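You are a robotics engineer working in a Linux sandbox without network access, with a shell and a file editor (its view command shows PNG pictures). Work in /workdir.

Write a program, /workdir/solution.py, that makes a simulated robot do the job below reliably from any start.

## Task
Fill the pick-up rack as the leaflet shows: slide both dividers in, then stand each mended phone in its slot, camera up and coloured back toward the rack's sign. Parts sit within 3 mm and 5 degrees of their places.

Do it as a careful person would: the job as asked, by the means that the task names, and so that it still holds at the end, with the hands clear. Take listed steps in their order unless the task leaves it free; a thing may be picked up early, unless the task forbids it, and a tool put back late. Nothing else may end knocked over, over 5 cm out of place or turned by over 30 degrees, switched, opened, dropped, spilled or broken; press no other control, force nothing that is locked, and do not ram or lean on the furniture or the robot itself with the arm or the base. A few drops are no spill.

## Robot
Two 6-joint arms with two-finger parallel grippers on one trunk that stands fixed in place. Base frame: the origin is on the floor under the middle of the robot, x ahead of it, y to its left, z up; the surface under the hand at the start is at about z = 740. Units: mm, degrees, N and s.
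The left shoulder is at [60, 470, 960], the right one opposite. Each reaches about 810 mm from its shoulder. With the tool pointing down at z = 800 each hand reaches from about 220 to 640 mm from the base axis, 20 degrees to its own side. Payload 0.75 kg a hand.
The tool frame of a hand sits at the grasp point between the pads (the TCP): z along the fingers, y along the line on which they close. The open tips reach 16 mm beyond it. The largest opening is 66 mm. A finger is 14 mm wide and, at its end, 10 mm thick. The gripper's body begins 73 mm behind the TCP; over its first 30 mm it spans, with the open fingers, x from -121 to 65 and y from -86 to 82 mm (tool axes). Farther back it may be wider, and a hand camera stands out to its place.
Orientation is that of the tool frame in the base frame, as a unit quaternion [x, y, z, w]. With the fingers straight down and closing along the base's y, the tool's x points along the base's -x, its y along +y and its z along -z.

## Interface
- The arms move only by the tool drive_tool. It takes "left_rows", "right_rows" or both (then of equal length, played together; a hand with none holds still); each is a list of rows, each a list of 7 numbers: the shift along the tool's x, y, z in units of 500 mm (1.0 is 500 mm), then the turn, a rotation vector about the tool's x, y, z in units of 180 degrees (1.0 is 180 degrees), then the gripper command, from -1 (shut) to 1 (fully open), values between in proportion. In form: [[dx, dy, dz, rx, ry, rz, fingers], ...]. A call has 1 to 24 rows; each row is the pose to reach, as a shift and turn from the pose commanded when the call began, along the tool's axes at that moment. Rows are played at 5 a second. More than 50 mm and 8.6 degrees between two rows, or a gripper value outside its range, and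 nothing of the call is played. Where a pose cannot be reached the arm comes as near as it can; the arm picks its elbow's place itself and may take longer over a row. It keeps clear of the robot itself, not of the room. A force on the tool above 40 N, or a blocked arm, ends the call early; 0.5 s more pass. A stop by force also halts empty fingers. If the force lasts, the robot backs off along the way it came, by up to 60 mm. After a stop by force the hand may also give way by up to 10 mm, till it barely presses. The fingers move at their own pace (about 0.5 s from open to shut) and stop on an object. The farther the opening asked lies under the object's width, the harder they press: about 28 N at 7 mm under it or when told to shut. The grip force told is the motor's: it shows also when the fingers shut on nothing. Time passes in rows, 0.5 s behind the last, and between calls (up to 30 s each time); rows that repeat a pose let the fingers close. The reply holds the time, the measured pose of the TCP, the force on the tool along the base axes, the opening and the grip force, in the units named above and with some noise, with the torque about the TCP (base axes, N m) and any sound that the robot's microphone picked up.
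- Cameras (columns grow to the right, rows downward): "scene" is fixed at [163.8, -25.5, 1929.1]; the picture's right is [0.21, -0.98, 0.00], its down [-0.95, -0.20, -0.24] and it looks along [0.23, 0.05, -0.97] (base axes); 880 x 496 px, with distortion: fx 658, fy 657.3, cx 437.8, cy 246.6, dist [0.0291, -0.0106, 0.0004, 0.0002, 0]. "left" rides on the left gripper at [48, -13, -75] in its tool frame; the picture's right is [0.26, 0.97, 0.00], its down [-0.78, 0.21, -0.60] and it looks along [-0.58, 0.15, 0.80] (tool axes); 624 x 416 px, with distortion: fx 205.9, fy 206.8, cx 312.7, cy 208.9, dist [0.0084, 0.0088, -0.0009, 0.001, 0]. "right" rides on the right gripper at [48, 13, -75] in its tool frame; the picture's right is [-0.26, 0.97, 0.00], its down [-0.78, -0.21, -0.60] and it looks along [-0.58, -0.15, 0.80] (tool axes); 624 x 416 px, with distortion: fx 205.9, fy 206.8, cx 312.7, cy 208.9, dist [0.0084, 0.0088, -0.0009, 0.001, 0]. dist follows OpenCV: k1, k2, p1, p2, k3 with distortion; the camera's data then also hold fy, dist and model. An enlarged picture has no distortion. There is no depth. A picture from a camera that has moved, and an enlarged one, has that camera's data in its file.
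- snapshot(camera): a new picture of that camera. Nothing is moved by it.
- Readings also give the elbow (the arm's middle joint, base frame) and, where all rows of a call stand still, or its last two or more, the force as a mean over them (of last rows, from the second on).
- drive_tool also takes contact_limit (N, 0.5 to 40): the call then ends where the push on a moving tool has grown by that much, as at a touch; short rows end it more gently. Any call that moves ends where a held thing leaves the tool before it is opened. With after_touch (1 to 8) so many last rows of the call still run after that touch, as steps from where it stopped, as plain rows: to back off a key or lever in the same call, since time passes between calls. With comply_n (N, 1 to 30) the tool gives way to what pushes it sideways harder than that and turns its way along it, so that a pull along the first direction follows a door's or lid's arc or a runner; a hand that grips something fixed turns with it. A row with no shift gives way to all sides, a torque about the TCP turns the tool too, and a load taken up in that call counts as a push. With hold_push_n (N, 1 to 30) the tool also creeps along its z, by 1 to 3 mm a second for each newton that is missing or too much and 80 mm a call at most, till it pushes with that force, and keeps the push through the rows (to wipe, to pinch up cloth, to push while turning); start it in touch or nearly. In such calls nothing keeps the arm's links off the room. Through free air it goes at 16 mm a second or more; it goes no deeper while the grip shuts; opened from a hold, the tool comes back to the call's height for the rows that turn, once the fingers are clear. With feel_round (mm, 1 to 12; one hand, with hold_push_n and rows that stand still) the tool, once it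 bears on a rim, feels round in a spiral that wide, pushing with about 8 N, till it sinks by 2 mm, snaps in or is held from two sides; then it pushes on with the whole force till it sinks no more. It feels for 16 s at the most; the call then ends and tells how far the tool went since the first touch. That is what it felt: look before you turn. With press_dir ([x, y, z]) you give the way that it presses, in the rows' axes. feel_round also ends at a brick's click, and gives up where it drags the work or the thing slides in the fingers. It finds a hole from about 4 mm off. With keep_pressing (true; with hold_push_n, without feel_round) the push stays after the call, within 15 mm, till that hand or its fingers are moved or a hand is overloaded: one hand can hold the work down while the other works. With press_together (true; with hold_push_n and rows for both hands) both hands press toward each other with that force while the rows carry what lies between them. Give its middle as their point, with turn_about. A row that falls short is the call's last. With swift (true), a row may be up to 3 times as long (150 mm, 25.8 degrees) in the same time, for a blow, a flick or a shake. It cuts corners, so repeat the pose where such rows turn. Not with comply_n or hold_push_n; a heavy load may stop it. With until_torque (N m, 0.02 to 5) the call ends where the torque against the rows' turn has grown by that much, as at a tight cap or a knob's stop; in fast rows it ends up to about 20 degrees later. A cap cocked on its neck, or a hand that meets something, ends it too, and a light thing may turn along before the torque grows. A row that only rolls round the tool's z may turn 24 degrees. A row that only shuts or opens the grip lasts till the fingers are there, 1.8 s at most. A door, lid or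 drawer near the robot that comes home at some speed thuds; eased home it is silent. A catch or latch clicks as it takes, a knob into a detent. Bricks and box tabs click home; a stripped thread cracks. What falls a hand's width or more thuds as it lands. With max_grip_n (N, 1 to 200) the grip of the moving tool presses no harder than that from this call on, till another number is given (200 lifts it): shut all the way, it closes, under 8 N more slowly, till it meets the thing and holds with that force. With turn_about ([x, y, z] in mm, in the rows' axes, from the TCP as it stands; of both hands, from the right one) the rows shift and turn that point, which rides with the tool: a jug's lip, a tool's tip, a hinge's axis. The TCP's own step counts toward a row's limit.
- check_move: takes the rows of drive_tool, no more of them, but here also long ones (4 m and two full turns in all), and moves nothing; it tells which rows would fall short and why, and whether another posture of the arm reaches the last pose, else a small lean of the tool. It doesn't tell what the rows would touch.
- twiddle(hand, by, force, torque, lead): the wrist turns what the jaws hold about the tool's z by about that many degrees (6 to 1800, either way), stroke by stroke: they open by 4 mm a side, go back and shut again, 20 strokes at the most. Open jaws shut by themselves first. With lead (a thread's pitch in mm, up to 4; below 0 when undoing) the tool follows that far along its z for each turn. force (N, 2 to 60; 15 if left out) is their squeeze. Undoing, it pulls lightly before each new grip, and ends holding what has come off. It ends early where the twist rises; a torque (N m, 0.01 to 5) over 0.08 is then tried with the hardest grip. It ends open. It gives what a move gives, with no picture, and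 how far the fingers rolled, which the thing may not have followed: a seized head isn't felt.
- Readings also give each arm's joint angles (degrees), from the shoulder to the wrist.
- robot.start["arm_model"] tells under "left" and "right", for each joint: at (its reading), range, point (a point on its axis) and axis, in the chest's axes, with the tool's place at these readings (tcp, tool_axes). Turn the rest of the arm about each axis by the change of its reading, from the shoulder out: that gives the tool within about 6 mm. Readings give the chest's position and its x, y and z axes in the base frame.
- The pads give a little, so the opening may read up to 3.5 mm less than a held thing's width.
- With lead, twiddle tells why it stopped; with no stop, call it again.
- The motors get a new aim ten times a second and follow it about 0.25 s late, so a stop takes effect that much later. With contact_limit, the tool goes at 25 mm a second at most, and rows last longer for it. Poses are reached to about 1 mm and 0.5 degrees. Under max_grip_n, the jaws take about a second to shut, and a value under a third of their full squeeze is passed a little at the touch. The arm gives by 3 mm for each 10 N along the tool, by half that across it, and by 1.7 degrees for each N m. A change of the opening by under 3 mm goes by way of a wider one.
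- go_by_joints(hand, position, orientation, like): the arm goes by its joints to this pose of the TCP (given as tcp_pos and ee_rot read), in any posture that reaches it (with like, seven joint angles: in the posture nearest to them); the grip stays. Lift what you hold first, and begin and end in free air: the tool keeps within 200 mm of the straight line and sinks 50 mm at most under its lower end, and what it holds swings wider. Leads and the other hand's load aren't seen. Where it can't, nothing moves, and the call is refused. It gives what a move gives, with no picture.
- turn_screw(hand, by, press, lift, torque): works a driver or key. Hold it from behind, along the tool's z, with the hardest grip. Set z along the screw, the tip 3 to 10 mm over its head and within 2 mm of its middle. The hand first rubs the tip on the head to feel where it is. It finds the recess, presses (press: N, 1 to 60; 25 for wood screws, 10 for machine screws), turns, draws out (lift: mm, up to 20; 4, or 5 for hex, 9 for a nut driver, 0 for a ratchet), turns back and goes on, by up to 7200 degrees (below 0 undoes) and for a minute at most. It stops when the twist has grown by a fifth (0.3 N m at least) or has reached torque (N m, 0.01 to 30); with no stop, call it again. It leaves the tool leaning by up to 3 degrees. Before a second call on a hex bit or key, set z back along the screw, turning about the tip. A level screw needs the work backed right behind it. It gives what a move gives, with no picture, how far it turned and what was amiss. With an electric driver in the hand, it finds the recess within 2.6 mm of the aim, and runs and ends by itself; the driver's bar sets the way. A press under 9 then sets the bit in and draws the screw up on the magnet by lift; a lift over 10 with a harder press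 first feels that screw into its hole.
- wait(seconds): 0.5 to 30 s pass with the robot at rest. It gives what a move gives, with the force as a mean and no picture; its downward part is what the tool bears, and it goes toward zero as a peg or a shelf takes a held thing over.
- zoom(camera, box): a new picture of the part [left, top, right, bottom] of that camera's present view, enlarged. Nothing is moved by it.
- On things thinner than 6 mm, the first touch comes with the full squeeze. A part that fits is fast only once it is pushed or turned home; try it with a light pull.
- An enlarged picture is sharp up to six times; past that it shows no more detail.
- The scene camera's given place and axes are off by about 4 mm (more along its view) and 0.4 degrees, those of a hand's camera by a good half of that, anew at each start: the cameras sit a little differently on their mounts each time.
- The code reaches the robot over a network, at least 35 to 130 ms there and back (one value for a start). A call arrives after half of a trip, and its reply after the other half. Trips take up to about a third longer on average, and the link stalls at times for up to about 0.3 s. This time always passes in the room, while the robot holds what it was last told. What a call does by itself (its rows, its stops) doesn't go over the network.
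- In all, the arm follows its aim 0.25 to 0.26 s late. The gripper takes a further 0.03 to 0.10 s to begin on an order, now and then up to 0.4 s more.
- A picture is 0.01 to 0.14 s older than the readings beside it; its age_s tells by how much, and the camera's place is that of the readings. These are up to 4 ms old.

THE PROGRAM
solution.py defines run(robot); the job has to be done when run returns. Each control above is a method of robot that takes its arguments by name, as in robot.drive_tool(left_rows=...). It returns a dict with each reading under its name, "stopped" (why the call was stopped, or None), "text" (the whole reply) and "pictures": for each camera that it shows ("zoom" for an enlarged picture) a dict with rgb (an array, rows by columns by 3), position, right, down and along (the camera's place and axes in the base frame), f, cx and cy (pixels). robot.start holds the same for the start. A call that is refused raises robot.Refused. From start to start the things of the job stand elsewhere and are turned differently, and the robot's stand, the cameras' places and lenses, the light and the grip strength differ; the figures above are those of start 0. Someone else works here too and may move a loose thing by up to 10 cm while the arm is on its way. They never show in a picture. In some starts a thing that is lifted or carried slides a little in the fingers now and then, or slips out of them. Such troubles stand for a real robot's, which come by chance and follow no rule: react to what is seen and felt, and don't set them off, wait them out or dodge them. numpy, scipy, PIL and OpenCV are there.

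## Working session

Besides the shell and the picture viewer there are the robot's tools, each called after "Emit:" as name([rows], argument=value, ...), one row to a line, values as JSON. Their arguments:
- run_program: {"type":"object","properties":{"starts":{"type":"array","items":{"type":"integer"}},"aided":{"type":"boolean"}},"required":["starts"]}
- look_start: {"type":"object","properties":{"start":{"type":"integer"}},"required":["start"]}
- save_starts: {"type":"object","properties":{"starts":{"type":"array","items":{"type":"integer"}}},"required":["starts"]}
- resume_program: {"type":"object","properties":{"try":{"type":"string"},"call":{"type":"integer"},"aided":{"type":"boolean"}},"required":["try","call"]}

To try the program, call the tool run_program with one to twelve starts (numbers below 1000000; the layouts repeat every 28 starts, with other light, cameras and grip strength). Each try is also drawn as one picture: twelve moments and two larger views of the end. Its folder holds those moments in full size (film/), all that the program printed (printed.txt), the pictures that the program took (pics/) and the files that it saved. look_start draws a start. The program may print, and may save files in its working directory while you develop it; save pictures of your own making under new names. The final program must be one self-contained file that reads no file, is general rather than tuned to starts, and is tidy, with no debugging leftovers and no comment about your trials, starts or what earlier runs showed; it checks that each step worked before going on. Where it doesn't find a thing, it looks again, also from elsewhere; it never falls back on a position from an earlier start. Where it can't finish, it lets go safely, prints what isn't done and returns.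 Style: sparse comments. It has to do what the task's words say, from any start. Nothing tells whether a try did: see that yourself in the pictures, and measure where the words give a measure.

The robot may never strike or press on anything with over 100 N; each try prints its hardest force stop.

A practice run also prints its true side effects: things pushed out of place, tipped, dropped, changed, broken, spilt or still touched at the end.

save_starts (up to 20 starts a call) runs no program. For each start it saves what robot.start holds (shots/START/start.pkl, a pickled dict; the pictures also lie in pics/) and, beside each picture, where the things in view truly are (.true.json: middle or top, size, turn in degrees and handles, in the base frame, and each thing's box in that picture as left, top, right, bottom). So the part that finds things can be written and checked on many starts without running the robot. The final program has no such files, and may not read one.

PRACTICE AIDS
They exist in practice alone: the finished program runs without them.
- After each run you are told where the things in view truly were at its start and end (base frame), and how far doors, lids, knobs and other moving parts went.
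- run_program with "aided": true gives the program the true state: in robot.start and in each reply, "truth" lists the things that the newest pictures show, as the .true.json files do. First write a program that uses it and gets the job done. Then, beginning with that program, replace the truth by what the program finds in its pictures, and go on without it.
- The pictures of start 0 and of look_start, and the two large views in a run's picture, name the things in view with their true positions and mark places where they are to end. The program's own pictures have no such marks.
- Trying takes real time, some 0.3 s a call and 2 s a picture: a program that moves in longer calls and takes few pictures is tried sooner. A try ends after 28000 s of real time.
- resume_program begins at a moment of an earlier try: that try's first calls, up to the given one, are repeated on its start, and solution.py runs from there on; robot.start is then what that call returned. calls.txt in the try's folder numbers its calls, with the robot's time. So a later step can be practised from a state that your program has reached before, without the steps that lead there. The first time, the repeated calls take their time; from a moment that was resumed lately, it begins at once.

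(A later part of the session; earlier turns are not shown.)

```bash
cd /workdir/dev; kill 4036; sed -n 1,450p p9_job.py
```

```text
# ---------------------------------------------------------------- the hands' skills

CARRY = {"left": [-48, 18, 78, 0, 84], "right": [62, 35, 55, 0, 85]}


def cheapest(costs, fits):
    return next((k for k in np.argsort(costs)[:np.isfinite(costs).sum()] if fits(k)), None)


class Hands:
    def __init__(self, robot):
        self.rig = Rig(robot)
        self.bench = Bench(self.rig)
        self.left, self.right = self.arms = self.rig.left, self.rig.right
        self.rack, self.rng = self.bench.rack, np.random.default_rng(0)
        self.berths = {arm: self.berth(arm) for arm in self.arms}

    def berth(self, arm):
        """Where an empty hand waits: swung outward, as far as it takes to give the scene camera a free view."""
        eye, shoulder = self.rig.cameras["scene"].T[:3, 3], SHOULDER[arm.side]
        rays = lattice(box(215, 700, -580, 480, TABLE, TABLE), 15) - eye
        poses = [pose(rz(np.copysign(swing, shoulder[1])), shoulder) @ pose(ry(180), (325, 0, 70))
                 for swing in (45, 70, 90, 110)]
        return min(poses, key=lambda T: np.sum(Solid(arm_pieces(arm, arm.joints(T))).cast(eye, rays)[0] < 1))

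    def other(self, arm):
        return self.left if arm is self.right else self.right

    def go(self, arm, T, floor=TABLE + 40):
        world = self.bench.world([self.other(arm)], floor=floor)
        x, y = self.bench.edge
        over_table = Solid([box(x + 90, 640, y + 120, 480, 0, 1000)])
        for speed in 0.8 if arm.load else 1, 0.5, 0.4, 0.3, 0.3:
            if not self.rig.drive(arm, find_path(world, arm, arm.joints(T), over_table, self.rng), speed):
                return
            if not arm.stretched():
                break
        raise Trouble(f"the {arm.side} arm was stopped on its way")

    def park(self, arm, floor=TABLE + 40):
        """Out of the way; a load stays over the table."""
        T = arm.tool(np.r_[CARRY[arm.side], arm.q[5]]) if arm.load else self.berths[arm]
        if apart(arm.tool(), T)[0] > 50:
            self.go(arm, T, floor)

    def go_to_view(self, arm, target, distance, wanted):
        """Takes a camera to a roomy place to see a point from; wanted rates joint angles and camera poses."""
        self.park(self.other(arm))
        turn = Rotation.from_euler("ZYZ", self.rng.uniform([-180, 125, -180], [180, 180, 180], (2000, 3)), True)
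        C = np.array([pose(R) for R in turn.as_matrix()]) @ arm.lens
        world = self.bench.world([self.other(arm)])
        for farther in 1, 1.3, 1.7:
            C[:, :3, 3] = target - C[:, :3, :3] @ unit(np.array([0, -0.46, 1])) * distance * farther
            q = arm.joints(C @ inv(arm.lens))
            best = cheapest(strain(q) + duration(q, arm.q) / 30 + wanted(q, C),
                            lambda k: arm_gap(world, arm, q[k], OPEN) > 45)
            if best is not None:
                return self.go(arm, arm.tool(q[best]))
        raise Trouble(f"no place for the {arm.side} camera to look from")

    def look(self, arm, thing, least=0.55):
        """Measures a thing at rest with a hand's camera. The load and the phones in it may hide the rack."""
        here = SimpleNamespace(camera=arm.side, q=arm.q, T=arm.tool() @ arm.lens)
        slack = np.linalg.norm(self.rig.calibration.doubt(here)[3:])
        view = self.bench.zoom(arm.side, self.bench.extent(thing), 14 + 9 * slack)
        fit = self.bench.measure(thing, view)
        if fit.quality >= least:
            self.bench.note(thing, view, fit)
        elif not (thing is self.rack and arm.load and fit.points < 60):
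            raise Trouble(f"the {thing.name} is not where it was")
        return view, fit

    def fit_lens(self, arm):
        """The camera's true place on the hand, from how it sees the fingers."""
        fingers = np.vstack([TIPS * [1, 0, 9], TIPS * [1, 1.6, -1]])
        view = self.rig.zoom(arm.side, apply(arm.tool(), fingers))
        view.blockers = []
        return fit_outline(view, fingers_solid(arm.width), inv(arm.mount), np.diag([2] * 3 + [0.05] * 3),
                           COLOURS["finger"])

    def calibrate(self, arm, thing, distance):
        """Looks at one thing from five different postures; the scene camera shows that it stayed put."""
        lenses, visited, failures, calibration = [], [], 0, self.rig.calibration

        def novelty(q, C):
            if not visited:
                return abs(q[:, 3:] - [0, 80, 0]).sum(1) / 50
            return -np.linalg.norm((q[:, None] - visited) / [20, 20, 30, 30, 15, 80], axis=2).min(1).clip(0, 4)

        above, before = self.bench.from_above(thing)
        calibration.begin(arm, thing, above, before)
        self.bench.note(thing, above, before)
        arm.opening = OPEN
        while len(visited) - failures < 5:
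            self.go_to_view(arm, thing.points().mean(0), distance, novelty)
            visited.append(arm.q)
            if len(lenses) < 3:
                lenses.append(self.fit_lens(arm))
                best = max(lenses, key=lambda fit: fit.quality)
                arm.lens = inv(best.M) if best.quality > 0.5 else arm.mount
            try:
                view, fit = self.look(arm, thing, 0.66 - 0.03 * failures)
                calibration.add(arm, view, fit)
                self.bench.note(thing, view, fit)
            except Trouble:
                failures += 1
                if failures > 3:
                    raise
        self.park(arm)
        after = self.bench.from_above(thing)[1]
        bearings = [unit(apply(fit.M, thing.block).mean(0)) for fit in (before, after)]
        if np.linalg.norm(bearings[0] - bearings[1]) * after.M[2, 3] > 3:
            raise Trouble(f"the {thing.name} has moved")

    def inspect_load(self, arm, free=True):
        """Measures how the load lies in the fingers: as it was seized, slid a little or, in free air, turned far."""
        thing, grasp = arm.load, arm.grasp
        view = self.bench.zoom(arm.side, apply(arm.load_pose(), thing.hull_points), 30)

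        def attempt(slide, turn=0):
            G = arm.seized @ PADS @ pose(ry(turn)) @ inv(PADS)
            root = spread((G @ PADS, [1.2 * slide, 0.8, slide, 3.5 if grasp.width > 20 else 0.6, 1.3 * slide, 0.6]))
            fit = self.bench.fit(thing, view, view.T @ inv(arm.lens) @ inv(G), root)
            between_pads = thing.solid.distance((inv(arm.lens @ fit.M) @ PADS)[:3, 3]) < 6
            return fit._replace(quality=fit.quality * between_pads)

        fit = still = attempt(1)
        if still.points < 25 and not free:
            return
        slid = attempt(6)
        if slid.quality > max(still.quality + 0.04, 0.7 * still.quality + 0.25):
            fit = slid
        if fit.quality < 0.5 and free:
            view = self.bench.zoom(arm.side, apply(arm.tool(), box(-90, 90, -50, 50, -20, 120)))
            turned = max((attempt(7, turn) for turn in range(-80, 81, 20)), key=lambda fit: fit.quality)
            fit = turned if turned.quality > 0.6 else fit
        arm.askew = arm.askew + 1 if fit.quality < 0.35 else 0
        if arm.askew:
            raise Trouble(f"the {thing.name} lies askew in the {arm.side} hand")
        arm.grasp = grasp._replace(G=inv(arm.lens @ fit.M))
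        if fit is not still:
            arm.seized = arm.grasp.G
        thing.pose = arm.load_pose()

    def close_on(self, arm, thing, grasp, look):
        """From the standoff: looks again, moves in and shuts the fingers."""
        clear, wide = overlap(thing.solid, grasp), grasp.width > 20
        depth = bite(grasp.G) if wide and not grasp.final else 7
        tips = TIPS * [1, grasp.opening / OPEN, 1]
        self.rig.line(arm, thing.pose @ grasp.G @ shift(z=-clear - 10))
        look()
        T = thing.pose @ grasp.G

        def miss(back, tolerance):
            return abs((apply(shift(z=back) @ inv(T) @ arm.tool(), tips) - tips) / tolerance).max()

        self.rig.settle(arm, T @ shift(z=-clear), lambda: miss(clear, [4, 1.3 if wide else 2.5, 4]),
                        T @ shift(z=-clear - 12))
        try:
            # A first short step shows whether a fingertip has come down on top of it.
            spare = depth - 7 if depth > 9 else 0
            for back in [clear - 15] * int(clear > 22 + spare) + [spare]:
                self.rig.settle(arm, T @ shift(z=-back), lambda: miss(back, [6, 2.5, 3 if back else 2]), None,
                                0.25, False, 2)
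                if miss(back, [10, 5, np.clip(depth - spare - 2.8, 2, 5) if wide else 5]) > 1:
                    raise Trouble(f"the fingers do not get round the {thing.name}")
            # A deeper hold is firmer, but what the phone lies on may be in the way.
            for back in 0, spare:
                if spare and miss(0, [10, 5, 2.5]) > 1:
                    self.rig.line(arm, T @ shift(z=-back), 0.25, free=False)
            G = inv(thing.pose) @ arm.tool()
            self.rig.grip(arm, 0, ease=True)
            if not arm.holds(grasp):
                raise Trouble(f"the fingers did not get the {thing.name}")
        except Trouble:
            thing.misses.append(T)
            self.let_go(arm, grasp.opening, clear + 25)
            raise
        arm.load, arm.seized, arm.askew = thing, squared(G), 0
        arm.grasp = grasp._replace(G=arm.seized)
        thing.seat, thing.checked, thing.sought, thing.misses = None, False, False, []
        thing.expect(arm.load_pose())

    def let_go(self, arm, opening, distance):
        arm.load = None
        self.rig.grip(arm, opening)
        self.rig.line(arm, arm.tool() @ shift(z=-distance), 0.4, free=False)

    def put_back(self, arm):
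        """Sets a divider down in its stand and a phone on bare table, as low and as level as the grip allows."""
        thing, G, opening = arm.load, arm.grasp.G, arm.grasp.opening
        if thing.solid is DIVIDER:
            P, cost = thing.home @ np.array([pose(rx(lean)) for lean in range(-40, 41, 4)]), 0
            level = apply(thing.home, thing.block)[:, 2].min()
        else:
            tilts = self.rng.normal(size=(5000, 3)) * [1, 1, 0] * self.rng.choice([1, 12, 35], (5000, 1))
            P = np.array([pose(rz(self.rng.uniform(0, 360)) @ rot(tilt) @ ry(self.rng.choice([0, 180])))
                          for tilt in tilts])
            P[:, :2, 3], level = self.rng.uniform(self.bench.edge + 90, [560, 450], (len(P), 2)), TABLE
            cost = 30 * (self.bench.ground_under(apply(P, thing.hull_points), 15) > TABLE).mean(1)
            cost += 14 * (P[:, 2, 2] < 0) + np.linalg.norm(abs(P[:, :2, 3]) - [430, 200], axis=1) / 50
        lowest = apply(P, np.vstack([thing.block, apply(G, hand_model(round(opening)).solid.points)]))[..., 2].min(1)
        P[:, 2, 3] += level + 2 - lowest
        q = arm.joints(np.array([P @ G, shift(z=50) @ P @ G, P @ G @ shift(z=-40)]))
        load = thing if thing.solid is PHONE else None
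        world = self.bench.world([self.other(arm)], floor=TABLE - 30, filled=bool(load))
        best = cheapest(cost + strain(q).max(0) + (P[:, 2, 3] - level) / 2,
                        lambda k: arm_gap(world, arm, q[:, k], opening, arm.grasp, load).min() > (12 if load else 0))
        if best is None:
            raise Trouble(f"no way to lay the {thing.name} down")
        self.go(arm, shift(z=50) @ P[best] @ G)
        self.rig.line(arm, P[best] @ G, 0.2, free=False)
        thing.expect(None)
        self.let_go(arm, opening, 40)

    def ground_costs(self, T, bites):
        """For picking poses: the hand's body must clear the ground, and a fingertip may land on a mat's block."""
        body, heels = apply(T, hand_model(OPEN).body), apply(T, HEELS)
        room = (body[..., 2] - self.bench.ground_under(body, 8)).min(1)
        blocked = (np.minimum(self.bench.ground_under(heels), MAT) - heels[..., 2]).max(1).clip(0)
        return np.where(room > 0, (8 - room).clip(0) / 1.5, np.inf) + 2 * (5.5 - bites + blocked).clip(0, 4)

    def easiest_pick(self, arm, thing, world, P, costs, least):
        """Which of these poses of a lying phone, each with its cost, is best to pick it up from; None if none."""
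        grasps = top_grasps(thing.pose)
        G = np.array([grasp.G for grasp in grasps]).reshape(-1, 4, 4)
        costs = costs[:, None] + [grasp.cost for grasp in grasps] + self.ground_costs(thing.pose @ G, bite(G))
        q = arm.joints(P[:, None] @ np.array([G, G @ shift(z=-STANDOFF)])[:, None]).reshape(2, -1, 6)
        best = cheapest(costs.ravel() + strain(q).max(0), lambda k: arm_gap(world, arm, q[:, k], OPEN).min() > least)
        return None if best is None else best // len(G)

    def hemmed_in(self, thing, filled):
        """Whether a phone lies near the rack, as it is or filled, and neither hand can get at it there."""
        if thing.pose is None or not self.bench.loose(thing) or apart(thing.pose, self.rack.pose)[0] > 320:
            return False
        loose = [t for t in self.bench.phones + self.bench.dividers if self.bench.loose(t)]
        world = self.bench.world(but=loose, floor=TABLE - 30, filled=filled)
        return all(self.easiest_pick(arm, thing, world, thing.pose[None], np.zeros(1), -2) is None for arm in self.arms)

    def drag_goal(self, arm, thing, world):
        """The straight move over bare table after which a phone is easiest to pick up, or None."""
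        lengths = np.arange(12, 260, 12)
        moves = np.array([[pose(p=length * rz(angle)[:, 0]) for length in lengths] for angle in range(0, 360, 8)])
        P = moves @ thing.pose
        points, gap = apply(P, thing.hull_points), world.distance(apply(thing.pose, thing.hull_points)).min()
        raised = (self.bench.ground_under(points) > TABLE) & (PHONE.distance(apply(inv(thing.pose), points)) > 8)
        squeeze = (min(gap, 10) - world.distance(points).min(-1)).clip(0)
        cost = np.where(squeeze < 9, 2 * squeeze + 60 * raised.mean(-1), np.inf)
        cost = np.maximum.accumulate(cost, 1) + lengths / 15 + self.rng.uniform(0, 4, (len(P), 1))
        free = (cost < np.inf) & (lengths > 30) & (P[..., :2, 3] > self.bench.edge + 50).all(-1)
        best = self.easiest_pick(arm, thing, world, P[free], cost[free], 3)
        return None if best is None else moves[free][best, :3, 3]

    def plan_drag(self, arm, thing):
        """Where the fingertips press on a phone and how far they can take it toward its goal, or None."""
        world = self.bench.world(but=[thing], floor=TABLE - 30)
        goal, T = self.drag_goal(arm, thing, world), thing.pose @ upper_face(thing.pose) @ PRESSES
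        for length in () if goal is None else np.geomspace(np.linalg.norm(goal), 25, 5):
            way = np.outer(np.linspace(0, length, 4), unit(goal))
            q = arm.joints(np.array([pose(p=p) @ T for p in [*way, *(way[[0, -1]] + [0, 0, 40])]]))
            best = cheapest(strain(q).max(0) + abs(PRESS_OPTIONS) @ [0.15, 0.06, 0, 0.1],
                            lambda k: arm_gap(world, arm, q[:, k], 0).min() > 0)
            if best is not None:
                return T[best], way[-1]
        return None

    def drag(self, thing):
        """Presses shut fingertips on a phone that is far off or hemmed in and draws it clear; False if it cannot."""
        arm = min(self.arms, key=lambda arm: np.linalg.norm(thing.pose[:3, 3] - SHOULDER[arm.side]))
        plan, planned = self.plan_drag(arm, thing), thing.pose
        if plan is None:
            return False
        T, move = plan
        self.park(self.other(arm))
        arm.opening, thing.misses = 0, []
        self.go(arm, shift(z=40) @ T)
        self.look(arm, thing)
        T = shift(*(thing.pose - planned)[:3, 3]) @ T
        thing.expect(None)
        # Led by this much at the shoulder alone, the soft arm presses straight down with a few newtons.
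        path = arm.joints(np.array([pose(p=p) @ T for p in np.linspace(0 * move, move, 20)])) + [0, 1.3, 0, 0, 0, 0]
        try:
            for height in 20, 6:
                self.rig.line(arm, shift(z=height) @ T, 0.3, free=False)
            if not self.rig.drive(arm, path[:1], 0.15, free=False):
                self.rig.drive(arm, path, 0.15, free=False)
        finally:
            self.rig.line(arm, shift(z=45) @ arm.tool(), 0.3, free=False)
        return True

    def in_the_air(self):
        """Many poses of a load over the table, and the place that is best for it."""
        P = np.array([pose(R) for R in Rotation.random(3000, self.rng).as_matrix()])
        middle = np.array([self.bench.edge[0] + 200, 0, 880])
        P[:, :3, 3] = middle + self.rng.uniform([-70, -120, 0], [90, 160, 170], (3000, 3))
        return P, middle

    def show(self, arm):
        """Holds a phone's back up to the scene camera to tell which end has the lenses."""
        self.park(self.other(arm))
        thing, P, world = arm.load, self.in_the_air()[0], self.bench.world([self.other(arm)])
        q = arm.joints(P @ arm.grasp.G)
        eye = unit(self.rig.cameras["scene"].T[:3, 3] - P[:, :3, 3])
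        best = cheapest(strain(q) + duration(q, arm.q) / 20 + 15 * (1 - (P[:, :3, 2] * eye).sum(1)),
                        lambda k: arm_gap(world, arm, q[k], OPEN, arm.grasp, thing) > 30)
        if best is None:
            raise Trouble(f"no way to show the {thing.name}")
        self.go(arm, arm.tool(q[best]))
        self.inspect_load(arm)
        thing.expect(arm.load_pose(), ROUGH)
        view, fit = self.bench.from_above(thing)
        turn = thing.weigh_ends(camera_end(view, fit.M))
        arm.seized, arm.grasp = turn @ arm.seized, arm.grasp._replace(G=turn @ arm.grasp.G)
        thing.end += 0.4

    def meeting(self, giver, taker, grasp):
        """A pose of the load over the table that both hands reach with ease, or None."""
        (P, middle), world = self.in_the_air(), self.bench.world()
        for scale in 1, 0.5, 0:
            q = [arm.joints(np.array([P @ G, P @ G @ shift(z=-STANDOFF)]))
                 for arm, G in ((giver, giver.grasp.G), (taker, grasp.G))]
            cost = strain(q[0]).max(0) + strain(q[1]).max(0) + duration(q[0][0], giver.q) / 12
            cost += np.linalg.norm((P[:, :3, 3] - middle) / [70, 150, 50], axis=1)
            best = np.argsort(cost)[:80]
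            gap = np.minimum(arm_gap(world, giver, q[0][:, best], OPEN, giver.grasp, giver.load),
                             arm_gap(world, taker, q[1][:, best], OPEN)).min(0)
            a, b = (bone_points(arm.bones(angles[0, best])) for arm, angles in zip((giver, taker), q))
            gap = np.minimum(gap, np.linalg.norm(a[:, :, None] - b[:, None], axis=3).min((1, 2)) - 2 * BONE)
            cost = cost[best] + np.where(gap > 20, np.clip(50 - gap, 0, 50) / 8, np.inf)
            P = P[best[np.argsort(cost)[:min(10, np.isfinite(cost).sum())]]]
            if not len(P) or not scale:
                return P[0] if len(P) else None
            steps = self.rng.normal(size=(60, 6)) * scale * [25, 25, 25, 10, 10, 10]
            P = np.concatenate([P] + [P @ twist(step) for step in steps])


# ---------------------------------------------------------------- the job


def entry(thing):
    """How far over its seat a thing is just clear of the rack."""
    if thing.solid is DIVIDER:
        return STEPS[0] - GROOVE_FLOOR
    row = SLOT_Y.index(thing.place[1, 3])
    return STEPS[row] - SLOT_FLOORS[row]


def seating(thing, grasps):
    """The tool's poses over a slot and on its way back, in the rack's frame."""
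    seated = thing.place @ np.array([grasp.G for grasp in grasps])
    return np.array([shift(z=z) @ seated for z in (0, entry(thing), entry(thing) + 25)] + [seated @ shift(z=-35)])


def crowding(world, T, grasp, least=-1.5):
    gap = hand_gap(world, T, grasp.width + 8, 4).min()
    return max(7 - gap, 0) + 5 * max(2 - gap, 0) if gap > least else np.inf


class Job(Hands):
    slid = np.zeros(3)

    def final_costs(self, thing, grasps, least=-1.5):
        """What it costs the right hand to seat a thing with each of these grasps."""
        world, T = self.bench.world(but=[thing], floor=TABLE), self.rack.pose @ seating(thing, grasps)
        cost = strain(self.right.joints(T)).max(0)
        for k in np.flatnonzero(np.isfinite(cost)):
            cost[k] += crowding(world, T[:, k], grasps[k], least)
        return cost

    def rack_costs(self, poses):
        """How hard the awkward slots are to fill, for each of these poses of the empty rack."""
        pieces, total = list(RACK.corners), 0
        for thing in sum(self.steps(), []):
            grasps = DIVIDER_GRASPS if thing.solid is DIVIDER else FINALS
            T, world = seating(thing, grasps), Solid(pieces)
            cost = np.array([grasp.cost + crowding(world, T[:, k], grasp) for k, grasp in enumerate(grasps)])
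            if thing.solid is DIVIDER and thing.pose is not None and self.bench.loose(thing):
                picks = [[thing.pose @ grasp.G @ shift(z=-back) for grasp in grasps] for back in (0, STANDOFF)]
                cost += strain(self.right.joints(np.array(picks))).max(0).clip(0, 120)
            T, cost = T[:, cost < cost.min() + 60], cost[cost < cost.min() + 60]
            total += (cost + strain(self.right.joints(poses[:, None, None] @ T)).max(1)).min(1).clip(8, 120) - 8
            pieces.append(apply(thing.place, thing.block))
        return total

    def handier_pose(self):
        """A pose for the empty rack close to where it stood, if its slots or the phones are much easier to reach."""
        out = unit((self.rack.pose[:3, 3] - SHOULDER["right"]) * [1, 1, 0])
        offsets = [np.zeros(2)] + [r * (rz(angle) @ out)[:2] for r in (15, 30, 44) for angle in range(0, 360, 30)]
        totals = np.array([self.slid] + [[*offset, turn] for offset in offsets for turn in np.linspace(-25, 25, 9)])
        P = np.array([shift(x, y) @ self.rack.pose @ pose(rz(turn)) for x, y, turn in totals - self.slid])
        world = self.bench.world(but=[self.rack] + self.bench.riders(self.rack), floor=TABLE - 30)
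        points = apply(P, self.rack.hull_points)
        gap, inset = world.distance(points).min(1), (points[..., :2] - self.bench.edge).min((1, 2))
        cost = self.rack_costs(P) + (np.hypot(*totals.T[:2]) / 24) ** 3 + abs(totals[:, 2] / 15) ** 3
        for phone in self.bench.phones:
            if self.hemmed_in(phone, False):
                cost += (170 - np.linalg.norm(points - phone.pose[:3, 3], axis=2).min(1)).clip(0) / 1.2
        cost[(gap < min(gap[0], 15)) | (inset < min(inset[0], 0))] = np.inf
        return P[cost.argmin()] if cost.min() < cost[0] - 12 else None

    def draw_rack_near(self):
        """Slides the rack by the top of its back wall, but only while it holds no phone."""
        goal = None if any(phone.seat is not None for phone in self.bench.phones) else self.handier_pose()
        if goal is None:
            return
        arm, wall = self.right, Thing("rack's back wall", WALL, "rack")
        ends = np.array([self.rack.pose, goal]) @ WALL_PLACE
        T = ends[:, None] @ np.array([grasp.G for grasp in WALL_GRASPS])
        q, world = arm.joints(np.vstack([T, T @ shift(z=-STANDOFF)])), self.bench.world(but=[self.rack])
        best = cheapest(strain(q).max(0) + abs(q[1] - q[0]).max(1) / 10 + [grasp.cost for grasp in WALL_GRASPS],
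                        lambda k: arm_gap(world, arm, q[::2, k], 30).min() > 10)
        if best is None:
            return

        def look():
            self.look(arm, self.rack, 0.45)
            wall.expect(self.rack.pose @ WALL_PLACE)

        grasp, step = WALL_GRASPS[best], planar_step(self.rack.pose, goal)
        self.park(self.left)
        arm.opening = grasp.opening
        self.go(arm, T[0, best] @ shift(z=-STANDOFF))
        look()
        self.close_on(arm, wall, grasp, look)
        before = self.rack.pose
        try:
            self.rig.line(arm, shift(z=1) @ shift(*step[:2]) @ before @ pose(rz(step[2])) @ inv(before) @ arm.tool(),
                          0.15, free=False)
        finally:
            self.rack.pose = levelled(arm.tool() @ inv(arm.grasp.G) @ inv(WALL_PLACE))
            self.slid = self.slid + planar_step(before, self.rack.pose)
            self.let_go(arm, grasp.opening, 60)
        self.recover()

    def choose_grasp(self, thing, keep=None):
        """The arm and grasp that make for the easiest way from where a thing lies to its place."""
        divider = thing.solid is DIVIDER
        grasps = DIVIDER_GRASPS if divider else top_grasps(thing.pose)
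        to_go = None if divider else costs_to_go(self.final_costs(thing, FINALS))
        G = np.array([grasp.G for grasp in grasps]).reshape(-1, 4, 4)
        T, options = thing.pose @ G, []
        own = np.array([grasp.cost for grasp in grasps]) + thing.miss_costs(T)
        own += self.final_costs(thing, grasps) if divider else self.ground_costs(T, bite(G))
        for arm in [self.right] if divider else self.arms:
            q = arm.joints(np.array([T, T @ shift(z=-STANDOFF)]))
            cost = strain(q).max(0) + own + (0 if divider else (to_go[arm.side] + TAKE_COSTS).min())
            if keep:
                cost += np.minimum(abs(q[0] - keep[1]).max(1) / 6, 6) if arm is keep[0] else 6
```

```bash
cd /workdir/dev; sed -n 450,881p p9_job.py
```

```text
                cost += np.minimum(abs(q[0] - keep[1]).max(1) / 6, 6) if arm is keep[0] else 6
            options += [(cost[k], arm, grasps[k], q[:, k]) for k in np.flatnonzero(np.isfinite(cost))]
        world, best = self.bench.world(but=[thing], floor=TABLE - 30), (np.inf, None, None)
        for cost, arm, grasp, q in sorted(options, key=lambda option: option[0]):
            if cost >= best[0]:
                break
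            gap = arm_gap(world, arm, q, grasp.opening).min()
            if gap < 0.5 and arm_gap(world, arm, q, grasp.opening, spare=0).min() < (-3 if keep else -6):
                continue
            cost += max(8 - gap, 0) / 1.5 + 3 * max(2 - gap, 0)
            if not divider and cost < best[0]:
                rest = to_go[arm.side] - (to_go[arm.side] + TAKE_COSTS).min()
                cost += (meeting_costs(grasp, cost + rest + TAKE_COSTS < best[0]) + rest).min()
            if cost < best[0]:
                best = cost, arm, grasp
        if best[0] == np.inf and (divider or to_go["left"].min() == np.inf):
            raise Trouble(f"no way to take the {thing.name} to its place")
        return best[1:]

    def go_beside(self, thing):
        """Takes the right hand's camera to where it sees the side of a divider."""
        others = [apply(inv(thing.pose), t.pose[:3, 3]) for t in self.bench.resting(thing) if t.solid is DIVIDER]
        sides = [-np.sign(p[0]) for p in others if np.linalg.norm(p) < 70] or [1, -1]

        def wanted(q, C):
            across = unit(apply(inv(thing.pose), C[:, :3, 3]))[:, 0]
            return 20 * np.clip(0.6 - np.max([side * across for side in sides], 0), 0, 1)

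        self.go_to_view(self.right, thing.points().mean(0), 240, wanted)

    def go_in_front(self, aside):
        """Takes the right hand's camera to where it sees the phones' backs, with the rack across the picture."""
        middle = self.rack.pose @ shift(z=95)

        def wanted(q, C):
            C = inv(middle) @ C
            return 12 * np.linalg.norm(unit(C[:, :3, 3]) - [aside, -0.5, 0.85], axis=1) + 6 * abs(C[:, 0, 1])

        self.go_to_view(self.right, middle[:3, 3], 255, wanted)

    def view_divider(self, thing):
        """Tells its high end from its low end."""
        self.go_beside(thing)
        view = self.bench.zoom("right", thing.points(), 30)
        fit = max((self.bench.fit(thing, view, thing.pose @ pose(rz(flip)), np.diag(STANDING)) for flip in (0, 180)),
                  key=lambda fit: fit.quality)
        if fit.quality < 0.45:
            raise Trouble(f"the {thing.name} is not where it was")
        self.bench.note(thing, view, fit)

    def sight(self, arm, thing, grasp):
        try:
            view, fit = self.look(arm, thing)
        except Trouble:
            thing.misses.append(thing.pose @ grasp.G)
            thing.blanks.append(thing.pose)
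            raise
        thing.blanks = []
        if thing.solid is PHONE:
            thing.weigh_ends(camera_end(view, fit.M))

    def pick(self, thing):
        if thing.solid is DIVIDER:
            self.view_divider(thing)
        else:
            self.bench.survey_ground(self.bench.overview())
        keep = None
        for _ in range(4):
            arm, grasp = self.choose_grasp(thing, keep)
            if thing.solid is PHONE and (arm is None or len(thing.misses) > 3) and self.drag(thing):
                return
            if arm is None:
                raise Trouble(f"the {thing.name} is out of reach")
            T = thing.pose @ grasp.G @ shift(z=-STANDOFF)
            distance, angle = apart(arm.tool(), T)
            if keep and distance < 25 and angle < 15:
                break
            self.park(self.other(arm))
            arm.opening = grasp.opening
            if thing.misses and not keep and thing.solid is PHONE:
                self.go_to_view(arm, thing.pose[:3, 3], 190, lambda q, C: 8 * C[:, 2, 2])
            else:
                self.go(arm, T)
            self.sight(arm, thing, grasp)
            keep = arm, arm.joints(thing.pose @ grasp.G)
        else:
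            raise Trouble(f"no steady view of the {thing.name}")
        thing.home = thing.pose if thing.home is None else thing.home
        self.close_on(arm, thing, grasp, lambda: self.look(arm, thing, 0.5))
        self.rig.line(arm, shift(z=45) @ arm.tool(), 0.4, free=False)
        self.inspect_load(arm)

    def hand_over(self, giver):
        taker, thing = self.other(giver), giver.load
        self.park(taker)
        for _ in range(3):
            to_go = costs_to_go(self.final_costs(thing, FINALS))[giver.side]
            cost = meeting_costs(giver.grasp, np.isfinite(to_go)) + to_go
            plans = ((TAKES[k], self.meeting(giver, taker, TAKES[k])) for k in np.argsort(cost)[:8] if cost[k] < np.inf)
            grasp, P = next((plan for plan in plans if plan[1] is not None), (None, None))
            if grasp is None:
                raise Trouble(f"no way to pass the {thing.name} on")
            planned = giver.grasp.G
            self.go(giver, P @ planned)
            self.inspect_load(giver)
            if apart(planned, giver.grasp.G)[0] < 8:
                break
        thing.expect(giver.load_pose(), np.array([4, 4, 4, 2, 2, 2.0]))
        taker.opening = grasp.opening
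        self.go(taker, thing.pose @ grasp.G @ shift(z=-STANDOFF))
        self.look(taker, thing, 0.45)
        self.close_on(taker, thing, grasp, lambda: self.look(taker, thing, 0.45))
        self.let_go(giver, giver.grasp.opening, STANDOFF)
        self.inspect_load(taker)

    def over(self, thing, offset, lean=0.0):
        """The tool's pose that holds the load so far off its seat, in the rack's axes, leaning toward the sign."""
        return self.rack.pose @ shift(*offset) @ thing.place @ pose(rx(lean)) @ self.right.grasp.G

    def foot_error(self, thing, T):
        """How far the ends of the load's foot are from where this pose of the tool would have them."""
        foot = np.array([[0, -52, 0], [0, 52, 0]] if thing.solid is DIVIDER else [[-22, -62.5, 0], [22, -62.5, 0]])
        foot = apply(inv(self.right.grasp.G), foot)
        return (apply(self.right.tool(), foot) - apply(T, foot)) @ self.rack.pose[:3, :3]

    def hover(self, thing, T, tolerance, free):
        self.rig.settle(self.right, T, lambda: abs(self.foot_error(thing, T) / tolerance).max(), shift(z=11) @ T,
                        0.3, free)

    def lower(self, thing, T, patience):
        """One step down; False if the load bears on something. Long steps against a rim would tip the rack."""
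        self.rig.line(self.right, T, 0.25, free=False)
        short = self.foot_error(thing, T)[:, 2].mean() - patience
        return short < (2.5 if self.right.upward_force > max(self.right.drags) + 3 else 7.5)

    def insert(self, thing):
        arm, rim, divider = self.right, entry(thing), thing.solid is DIVIDER
        self.park(self.left)
        self.go(arm, self.over(thing, (0, 0, rim + 25)))
        for attempt, (across, along) in enumerate(((0, 0), (0, 1.5), (1.5, 1), (-1.5, 2), (0, 3))):
            self.inspect_load(arm)
            self.look(arm, self.rack, 0.4)
            if self.final_costs(thing, [arm.grasp], -4)[0] == np.inf:
                arm.grasp = arm.grasp._replace(final=False)
                return
            if divider:
                # It clears the back wall, then rides down it, leaning so that its toe clears the front wall.
                lean = 2.5 + along
                steps = [self.over(thing, (across, -3 - along, rim + z), lean) for z in (6, -10, -18)]
                steps += [self.over(thing, (0, 2 + along, z), lean) for z in (52, 33, 26, 18)]
                steps.append(self.over(thing, (0, 0, 6), 1))
            else:
                steps = [self.over(thing, (0, across, z)) for z in (rim + 8, rim - 8, rim - 16)]
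                steps.append(self.over(thing, (0, 0, 6)))
            self.hover(thing, steps[0], [0.9, 2.2, 3.5] if divider else [3, 1.2, 3.5], True)
            if all(self.lower(thing, step, attempt / 2) for step in steps[1:]):
                return self.seat(thing)
            self.rig.line(arm, shift(z=17) @ steps[0], 0.3, free=False)
        arm.grasp = arm.grasp._replace(final=not divider)
        raise Trouble(f"the {thing.name} does not go in")

    def seat(self, thing, by_sight=True):
        """Sets the load down in the middle of its slot, lets go and measures how it stands."""
        arm, phone = self.right, thing.solid is PHONE

        def error():
            return self.foot_error(thing, self.over(thing, (0, 0, 0))).mean(0)

        for attempt in range(4 if phone else 1):
            if phone:
                if by_sight:
                    self.inspect_load(arm, free=False)
                    self.look(arm, self.rack, 0.36)
                    if (abs(error()[:2]) > [14, 7]).any():
                        raise Trouble(f"the {thing.name} seems to be beside its slot")
                if attempt and abs(error() / [0.9, 1.3, 4]).max() < 1 + 0.3 * attempt:
                    break
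                self.hover(thing, self.over(thing, (0, 0, 5)), [0.9, 1.5, 4], False)
            self.rig.line(arm, self.over(thing, (0, 0, -2.5)), 0.2, free=False)
        if error()[2] > 8:
            raise Trouble(f"the {thing.name} does not go home")
        thing.seat = inv(self.rack.pose) @ arm.load_pose()
        thing.expect(arm.load_pose())
        self.let_go(arm, self.release_opening(thing, arm.grasp), 45)
        self.review(thing)

    def release_opening(self, thing, grasp):
        """An opening that leaves the fingers about as much room outside as inside."""
        world, T = self.bench.world(but=[thing], floor=TABLE), thing.pose @ grasp.G
        extra = max(e for e in (10, 14, 18) if e == 10 or hand_gap(world, T, grasp.width + e, 0) > e / 2 - 2.5)
        return min(grasp.width + extra, OPEN)

    def check(self, thing, view):
        """A thing's pose in the rack, by a picture in which the rack has just been measured; None if it is unseen."""
        home = self.rack.pose @ thing.place
        if thing.solid is DIVIDER:
            fit = self.bench.fit(thing, view, home, np.diag([0.6, 1.2, 2, 0.6, 0.8, 0.4]))
        else:
            # A phone either stands upright or has tipped over against one wall of its slot.
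            foot = home @ shift(np.clip((thing.seat - thing.place)[0, 3], -10, 10), -62.5)
            fit, *tipped = (self.bench.fit(thing, view, foot @ pose(rx(lean), (0, 0, -0.3 * lean)) @ shift(y=62.5),
                                           spread((shift(y=-62.5), [3.5, 0.3, 1.2, 0.2 + abs(lean) / 5, 0.6, 0.2])))
                            for lean in (0, 5, -5))
            fit = max([fit] + [f for f in tipped if f.quality > fit.quality + 0.08], key=lambda f: f.quality)
        return inv(self.rack.pose) @ view.T @ fit.M if fit.quality > 0.55 else None

    def rack_views(self, thing):
        """Pictures in which the rack has been measured, each from another side."""
        for aside in 0, 0.4, -0.4:
            if thing.solid is DIVIDER:
                self.go_beside(thing)
            else:
                self.go_in_front(aside)
            yield self.look(self.right, self.rack, 0.45)[0]
            if thing.solid is PHONE and not aside:
                for arm in self.arms:
                    self.park(arm)
                yield from filter(None, [self.bench.survey_rack()])

    def review(self, thing):
        """Measures a thing in the rack, and the phones that a hand may have brushed, till two sightings agree."""
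        def gap(pair):
            return np.dot(apart(*pair), [1, 0.4])

        thing.checked = False
        sightings = {t: [t.seat] * t.checked for t in self.bench.riders(self.rack) if t is thing or t.solid is PHONE}
        unseen = set(sightings)
        for view in self.rack_views(thing):
            for each, seats in list(sightings.items()):
                seat = self.check(each, view)
                if seat is not None:
                    seats.append(seat)
                    unseen.discard(each)
                    pair = min(combinations(seats, 2), key=gap, default=(seat, seat))
                    each.seat = between(*pair, 0.5) if gap(pair) < 3 else seat
                    each.expect(self.rack.pose @ each.seat)
                    if len(seats) > 1 and gap(pair) < 1.7:
                        del sightings[each]
            if not sightings:
                break
        for each in self.bench.riders(self.rack):
            if each is thing or each.solid is PHONE:
                each.checked = each not in unseen
        if not thing.checked:
            thing.pose = thing.seat = None
            raise Trouble(f"the {thing.name} does not stand in its slot")

    def straighten(self, thing):
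        """Takes hold of a thing in its slot, shifts it by what it was seen to be off and sets it down again."""
        arm, grasps = self.right, DIVIDER_GRASPS if thing.solid is DIVIDER else TAKES[len(RELAYS):]
        cost = self.final_costs(thing, grasps) + [grasp.cost for grasp in grasps]
        if cost.min() == np.inf:
            raise Trouble(f"no room to take the {thing.name} again")
        T = thing.pose @ np.array([grasp.G for grasp in grasps])
        grasp = grasps[np.argmin(cost + thing.miss_costs(T) + duration(arm.joints(T), arm.q) / 4)]
        grasp = grasp._replace(opening=self.release_opening(thing, grasp))
        self.park(self.left)
        arm.opening = grasp.opening
        self.go(arm, thing.pose @ grasp.G @ shift(z=-50))
        self.close_on(arm, thing, grasp, lambda: self.look(arm, thing, 0.45))
        self.rig.line(arm, shift(z=5) @ arm.tool(), 0.25, free=False)
        self.seat(thing, by_sight=False)

    def place(self, thing):
        """Does whatever is left to do, from wherever the thing is."""
        again, phone = 0, thing.solid is PHONE
        for _ in range(16):
            holder = self.bench.holder(thing)
            if holder and (holder.askew > 1 or not phone and not holder.grasp.final):
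                self.put_back(holder)
                self.recover()
            elif holder and phone and thing.end < 1:
                self.show(holder)
            elif holder is self.right and holder.grasp.final:
                self.insert(thing)
            elif holder:
                self.hand_over(holder)
            elif thing.pose is None:
                self.search(thing)
            elif thing.seat is None:
                self.pick(thing)
            elif not thing.checked:
                self.review(thing)
            elif thing.in_place(2.1 + 0.2 * again if phone else 3, 3.5):
                return
            else:
                again += 1
                self.straighten(thing)
        raise Trouble(f"the {thing.name} does not come to its place")

    def fetch(self, thing):
        """Moves a phone to where it can still be reached when its turn comes."""
        for _ in range(14):
            if self.bench.holder(thing):
                self.put_back(self.bench.holder(thing))
            elif thing.pose is None:
                self.search(thing)
            elif self.hemmed_in(thing, True):
                self.pick(thing)
            else:
                return

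    def search(self, thing):
        """Looks for a thing on the table, then with the hands' cameras. Once handled, it may be face down or seated."""
        def found(camera):
            top, sides = self.bench.overview(camera), 1 + (thing.solid is PHONE and thing.home is not None)
            return any(self.bench.find(thing, top, face_down=side) for side in range(sides))

        for arm in self.arms:
            self.park(arm)
        if found("scene"):
            return
        if thing.home is not None and not thing.sought:
            thing.seat, thing.pose, thing.sought = thing.place, self.rack.pose @ thing.place, True
            return self.review(thing)
        for arm, side in (self.right, -1), (self.left, 1):
            for x, y in () if arm.load else ((480, 120), (480, 400)):
                self.go_to_view(arm, np.array([x, side * y, TABLE]), 330, lambda q, C: 10 * C[:, 2, 2])
                if found(arm.side):
                    return
        thing.blanks = []
        raise Trouble(f"the {thing.name} is not to be seen")

    def back_off(self):
        """Draws a load straight out of the rack, and empty fingers straight back from what they are near."""
        for arm in sorted(self.arms, key=lambda arm: arm.load is not None):
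            try:
                if arm.load:
                    rise = self.over(arm.load, (0, 0, entry(arm.load) + 25))[:3, 3] - arm.tool()[:3, 3]
                    if arm is self.right and np.linalg.norm(rise[:2]) < 80 and rise[2] > 5:
                        self.rig.line(arm, shift(z=rise[2]) @ arm.tool(), 0.3, free=False)
                elif arm_gap(self.bench.world([self.other(arm)]), arm, arm.q, arm.width) < 15:
                    self.let_go(arm, min(max(arm.opening, arm.width + 10, 18), OPEN), 50)
            except Trouble as trouble:
                print(f"Backing off another way: {trouble}.")
            self.park(arm)

    def recover(self):
        self.back_off()
        self.bench.survey()

    def persist(self, step, *things):
        for attempt in range(6):
            try:
                if attempt:
                    self.recover()
                return step(*things)
            except (Trouble, ValueError) as trouble:
                if attempt == 5:
                    raise Trouble(trouble)
                print(f"Trying again: {trouble}.")

    def calibrate_on_best(self, arm):
        bright = [t for t in self.bench.resting() if t.solid is PHONE and t.colour != "black"]
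        if arm is self.right and self.rack.pose is not None:
            self.calibrate(arm, self.rack, 300)
        elif bright:
            handy = [400, SHOULDER[arm.side][1] / 2]
            self.calibrate(arm, min(bright, key=lambda t: np.linalg.norm(t.pose[:2, 3] - handy)), 210)
        else:
            raise Trouble("no phone is to be seen")

    def prepare(self):
        for arm in self.right, self.left:
            self.rig.anchor(arm)
            self.park(arm, TABLE + 120)
        self.bench.survey()

    def steps(self):
        """The leaflet's steps; within each, what stands farthest comes first."""
        def reach(thing):
            return np.linalg.norm((self.rack.pose @ thing.place)[:2, 3] - SHOULDER["right"][:2])

        return [sorted(step, key=reach, reverse=True) for step in [self.bench.dividers] + self.bench.rows]

    def do_step(self, number):
        def undone():
            return [t for t in self.steps()[number] if not t.in_place(2.4 if t.solid is PHONE else 3, 4)]

        if undone():
            self.attempt(self.draw_rack_near)
            for phone in self.bench.phones:
                if not phone.fetched and self.hemmed_in(phone, True):
                    phone.fetched = True
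                    self.attempt(self.fetch, phone)
        for thing in undone():
            self.attempt(self.place, thing)

    def work(self):
        self.persist(self.prepare)
        for arm in self.right, self.left:
            self.persist(self.calibrate_on_best, arm)
        self.persist(self.bench.survey)
        if self.rack.pose is None:
            self.persist(self.search, self.rack)
        for number in 3 * [0, 1, 2, 3]:
            for _ in range(3):
                self.do_step(number)
            if not all(divider.checked for divider in self.bench.dividers):
                raise Trouble("the dividers are not in")

    def attempt(self, step, *things):
        try:
            self.persist(step, *things)
        except Trouble as trouble:
            print(f"Leaving it for now: {trouble}.")
            self.leave()

    def leave(self):
        """Empties the hands and takes them clear."""
        try:
            self.persist(self.empty_hands)
        except Trouble as trouble:
            print(f"The hands are not clear: {trouble}.")

    def empty_hands(self):
        self.back_off()
        for arm in self.arms:
            if arm.load:
                self.put_back(arm)
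                self.recover()


def run(robot):
    job = Job(robot)
    try:
        job.work()
    except Trouble as trouble:
        print(f"Giving up: {trouble}.")
    job.leave()
    undone = [thing.name for thing in job.bench.dividers + job.bench.phones if not thing.in_place()]
    print("Not in place: " + ", ".join(undone) + "." if undone else "The rack is filled.")
```

```bash
cd /workdir/dev; cat dbg.py | head -120; grep -n -E '^ > (fetch|drag|draw|put_back|search|recover|straighten)|^[A-Z]|STOPPED|MOVED' ../runs/032_start23/dbg.txt | cut -c1-200
```

```text
# ================================================================ development only
import pickle, time, sys, traceback
def wrap(a): return (a + 180) % 360 - 180
np.set_printoptions(suppress=True, linewidth=200, precision=1)
DBG = SimpleNamespace(truth={}, log=[], n=0, calls=0, robot=None, t0=time.time(), last=None, save=True, job=None, rest={}, held=lambda: [a.load.colour + ' mended phone' for a in (DBG.job.arms if DBG.job else []) if a.load])
def _truth(thing, T=None):
    T = thing.pose if T is None else T
    if thing.solid is RACK: t = DBG.truth.get('pick-up rack'); z = 740
    elif thing.solid is PHONE: t = DBG.truth.get(thing.colour + ' mended phone'); z = t and t[0]['centre'][2]
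    else: t = DBG.truth.get('rack divider')
    if not t or T is None: return ''
    mid = apply(T, [0, 0, 48.5 if thing.solid is RACK else 52 if thing.solid is DIVIDER else 0])
    t = min(t, key=lambda a: np.linalg.norm(mid - a['centre']))
    return 'err %s yaw %.1f (tilt %.0f/%.0f)' % (mid - t['centre'], wrap(heading(T) - t['yaw']), np.degrees(np.arccos(min(1, abs(T[2, 2])))), t['tilt'])
class Spy:
    def __init__(s, r): s.r = r; s.start = r.start; s.Refused = r.Refused; s.take(r.start)
    def take(s, reply):
        new = {}
        for t in reply.get('truth') or []: new.setdefault(t['name'], []).append(t)
        for k, v in new.items():
            old = DBG.rest.setdefault(k, v)
            if k != 'rack divider' and 'mailer' not in k and k not in DBG.held() and np.linalg.norm(np.subtract(old[0]['centre'], v[0]['centre'])) + abs(wrap(old[0]['yaw'] - v[0]['yaw'])) * (v[0]['tilt'] < 45) > 3.5:
                print('  MOVED c%d' % DBG.calls, k, old[0]['centre'], old[0]['yaw'], '->', v[0]['centre'], v[0]['yaw'], 'tilt', v[0]['tilt']); DBG.rest[k] = v
            elif k in DBG.held(): DBG.rest[k] = v
        DBG.truth.update(new)
        if 'right_tcp_pos' in reply: DBG.last = reply
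        return reply
    def __getattr__(s, name):
        def call(**k):
            DBG.calls += 1
            r = s.take(getattr(s.r, name)(**k))
            if r.get('stopped'): print('  STOPPED', DBG.calls, r['stopped'])
            if name == 'drive_tool':
                DBG.log.append(dict(call=DBG.calls, args=k, reply={a: b for a, b in r.items() if a != 'pictures'}))
                if 'ound' in r['text'] or 'short' in r['text']: print('  TEXT', DBG.calls, [l for l in r['text'].split('\n') if 'ound' in l or 'short' in l])
            return r
        return call
def _draw(view, items, name):
    im = np.ascontiguousarray(np.clip(view.image[:, :, ::-1], 0, 255).astype(np.uint8))
    for solid, M, col in items:
        for p in view.edge_points(solid, M, 6)[1]: cv2.circle(im, tuple((p * 8).astype(int).tolist()), 7, col, -1, cv2.LINE_AA, 3)
    cv2.imwrite(name, im, [cv2.IMWRITE_JPEG_QUALITY, 88])
def _wrapfit(f, rack):
    def g(view, *a):
        fit = f(view, *a); solid, guess = (RACK, a[0]) if rack else a[:2]
        DBG.n += 1
        DBG.fit = 'f%03d' % DBG.n
        if DBG.save:
            _draw(view, [(solid, guess, (255, 0, 0)), (solid, fit.M, (0, 0, 255))], 'f%03d_c%03d.jpg' % (DBG.n, DBG.calls))
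        kind = 'R' if rack else 'P' if solid is PHONE else 'D' if solid is DIVIDER else solid.corners
        DBG.log.append(dict(call=DBG.calls, n=DBG.n, kind=kind, args=a if rack else a[1:], fit=tuple(fit), T=view.T, told=view.told, q=view.q, camera=view.camera,
                            gain=view.gain, f=view.f, c=view.c, blockers=[('R' if s is RACK else s.corners, M) for s, M in view.blockers]))
        return fit
    return g
fit_outline, fit_rack = _wrapfit(fit_outline, False), _wrapfit(fit_rack, True)
_vi = View.__init__
def _vinit(s, picture, gain=np.float32(1)): _vi(s, picture, gain); s.gain = gain
View.__init__ = _vinit
_fit = Bench.fit
def _bfit(s, thing, view, T, root):
    fit = _fit(s, thing, view, T, root)
    x = ' plain %.2f end %.2f' % (plainness(view, fit.M), camera_end(view, fit.M)) if thing.solid is PHONE and thing.seat is None and thing not in [a.load for a in s.rig.arms.values()] else ''
    col = '' if thing.solid is RACK else ' col %.1f' % unlike(tone(view.colour_of(thing.solid, fit.M)), tone(COLOURS[thing.colour]))
    print('  %s c%d %s %s q %.2f n %d%s%s d %s %s' % (DBG.fit, DBG.calls, view.camera, thing.name, fit.quality, fit.points, col, x, untwist(inv(T) @ view.T @ fit.M), _truth(thing, view.T @ fit.M)))
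    return fit
Bench.fit = _bfit
def _trace(cls, name, after=None):
    f = getattr(cls, name)
    def g(s, *a, **k):
        c = DBG.calls
        if not after: print(' >', name, c, 't', DBG.last['t'], *[getattr(x, 'name', getattr(x, 'side', '')) for x in a])
        r = f(s, *a, **k)
        if after: after(s, c, r, *a, **k)
        return r
    setattr(cls, name, g)
def _line(s, c, r, arm, T, *a, **k):
    print('    line c%d' % DBG.calls, arm.side, 'off', untwist(inv(T) @ arm.tool()), 'F', np.array(DBG.last[arm.side + '_wrist_force']), 'w', arm.width, *([] if not (arm.load and arm.grasp.final and DBG.job) else ['foot', DBG.job.foot_error(arm.load, DBG.job.over(arm.load, (0, 0, 0))).mean(0)]))
def _go(s, c, r, arm, T, *a, **k):
    print('    go c%d-%d' % (c, DBG.calls), arm.side, 'at', T[:3, 3], 'q', arm.q.round(), 'off', untwist(inv(T) @ arm.tool()), 'w', arm.width)
def _grip(s, c, r, arm, o, *a, **k): print('    grip c%d' % DBG.calls, arm.side, o, 'w', arm.width, DBG.last[arm.side + '_grip_force'])
_trace(Rig, 'line', _line); _trace(Rig, 'grip', _grip)
if 'Job' in globals():
    _trace(Job, 'go', _go)
    _ji = Job.__init__
    def _jinit(s, r): _ji(s, r); DBG.job = s
    Job.__init__ = _jinit
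    def _true(thing):
        T = DBG.truth.get('pick-up rack'); t = DBG.truth.get('rack divider' if thing.solid is DIVIDER else thing.colour + ' mended phone')
        if not (T and t): return ''
        R = pose(rz(T[0]['yaw']), [*T[0]['centre'][:2], 740]); want = apply(thing.place, [0, 0, 52 * (thing.solid is DIVIDER)])
        t = min(t, key=lambda a: np.linalg.norm(apply(inv(R), a['centre']) - want)); return 'TRUE %s tilt %s' % (apply(inv(R), t['centre']) - want, t['tilt'])
    def _seat(thing, seat):
        mid = shift(z=52 * (thing.solid is DIVIDER))
        return '%s %s %.1f mm %.1f deg %s' % (thing.name, (seat @ mid - thing.place @ mid)[:3, 3], *apart(seat @ mid, thing.place @ mid), _true(thing))
    def _check(s, c, r, thing, view): print('  CHECK' if r is not None else '  UNSEEN', _seat(thing, thing.seat if r is None else r))
    _trace(Job, 'check', _check)
    def _agreed(s, c, r, thing):
        for t in s.bench.riders(s.rack):
            if t is thing or t.solid is PHONE: print('  AGREED' if t.checked else '  LOST', _seat(t, t.seat))
    _trace(Job, 'review', _agreed)
    def _front(s, c, r, aside): print('  FRONT', aside, apply(inv(s.rack.pose @ shift(z=95)), (s.right.tool() @ s.right.lens)[:3, 3]))
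    _trace(Job, 'go_in_front', _front)
    def _co(s, c, r, arm, thing, grasp, look): print('  HOLD', arm.side, 'wide' if grasp.width > 20 else 'flat', 'final' if grasp.final else '', 'tip', apply(arm.grasp.G, [PAD_X, 0, TIP]), 'dir', arm.grasp.G[:3, 2] * 10, 'q', arm.q.round())
    _trace(Job, 'close_on', _co)
    for _n in 'fetch drag draw_rack_near calibrate put_back pick hand_over insert seat straighten search recover review show'.split():
        if hasattr(Job, _n): _trace(Job, _n)
_run = run if 'run' in globals() else None
def run(robot):
    out = sys.stdout; sys.stdout = open('dbg.txt', 'w', 1)
    try: (experiment if 'experiment' in globals() else _run)(Spy(robot))
    except Exception: traceback.print_exc(file=sys.stdout)
    finally:
        sys.stdout.close(); sys.stdout = out
        print(''.join([l for l in open('dbg.txt') if not l.startswith(' ')][-14:]), end='')
        print('calls', DBG.calls, 'real', round(time.time() - DBG.t0), 'sim', DBG.last['t'])
        pickle.dump(DBG.log, open('log.pkl', 'wb'))
65: > draw_rack_near 67 t 78.9
74:  MOVED c75 pick-up rack [632.0, -257.0, 788.0] 108.0 -> [613.0, -263.0, 788.0] 97.0 tilt 0
75:  MOVED c76 pick-up rack [613.0, -263.0, 788.0] 97.0 -> [592.0, -269.0, 788.0] 84.0 tilt 0
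79: > recover 78 t 106.1
101:Trying again: no way to take the right divider to its place.
102: > recover 94 t 120.8
124:Trying again: no way to take the right divider to its place.
125: > recover 110 t 137.8
147:Trying again: no way to take the right divider to its place.
148: > recover 126 t 154.7
168:Trying again: no way to take the right divider to its place.
169: > recover 142 t 170.4
191:Trying again: no way to take the right divider to its place.
192: > recover 158 t 186.7
214:Leaving it for now: no way to take the right divider to its place.
265: > draw_rack_near 213 t 257.5
274:  MOVED c221 pick-up rack [592.0, -269.0, 788.0] 84.0 -> [596.0, -274.0, 789.0] 104.0 tilt 0
275:  MOVED c222 pick-up rack [596.0, -274.0, 789.0] 104.0 -> [592.0, -276.0, 789.0] 125.0 tilt 0
279: > recover 224 t 282.3
341: > draw_rack_near 273 t 339.9
350:  MOVED c281 pick-up rack [592.0, -276.0, 789.0] 125.0 -> [596.0, -270.0, 788.0] 110.0 tilt 0
351:  MOVED c282 pick-up rack [596.0, -270.0, 788.0] 110.0 -> [594.0, -266.0, 788.0] 93.0 tilt 0
355: > recover 284 t 366.7
525: > straighten 400 t 521.7 blue phone
644: > draw_rack_near 467 t 624.9
682:  STOPPED 499 stopped in row 2 (right hand): the force on the tool passed its limit at 40 N (the readings are from after the stop); the commanded pose is now the measured one
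732: > straighten 520 t 699.9 black phone
884: > straighten 600 t 811.2 pink phone
897:  MOVED c611 pink mended phone [594.0, -266.0, 832.0] 93.0 -> [594.0, -267.0, 828.0] 93.0 tilt 90
1030: > straighten 664 t 916.7 green phone
1090: > draw_rack_near 681 t 942.1
1105:  STOPPED 694 stopped in row 11 (right hand): the held thing left the tool; the commanded pose is now the measured one
1106:Trying again: the purple phone has left the right hand.
1107: > recover 695 t 963.1
1167:  STOPPED 749 stopped in row 3 (right hand): the force on the tool passed its limit at 40 N (the readings are from after the stop); the commanded pose is now the measured one
1168:  STOPPED 751 stopped in row 3 (right hand): the force on the tool passed its limit at 40 N (the readings are from after the stop); the commanded pose is now the measured one
1169:  STOPPED 753 stopped in row 3 (right hand): the force on the tool passed its limit at 40 N (the readings are from after the stop); the commanded pose is now the measured one
1170:  STOPPED 755 stopped in row 2 (right hand): the force on the tool passed its limit at 40 N (the readings are from after the stop); the commanded pose is now the measured one
1171:  STOPPED 757 stopped in row 3 (right hand): the force on the tool passed its limit at 40 N (the readings are from after the stop); the commanded pose is now the measured one
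1172:Trying again: the right arm was stopped on its way.
1173: > recover 758 t 1063.4
1174:  STOPPED 759 stopped in row 8 (right hand): the force on the tool passed its limit at 40 N (the readings are from after the stop); the commanded pose is now the measured one
1220:  STOPPED 801 stopped in row 2 (right hand): the force on the tool passed its limit at 40 N (the readings are from after the stop); the commanded pose is now the measured one
1314:  MOVED c845 yellow mended phone [593.0, 141.0, 755.0] -99.0 -> [593.0, 137.0, 757.0] -99.0 tilt 1
1370:  MOVED c891 black mended phone [588.0, -183.0, 829.0] 93.0 -> [591.0, -180.0, 829.0] 93.0 tilt 89
1579: > draw_rack_near 972 t 1374.9
1580: > straighten 972 t 1374.9 black phone
1656: > straighten 989 t 1409.1 pink phone
1735:The rack is filled.
```

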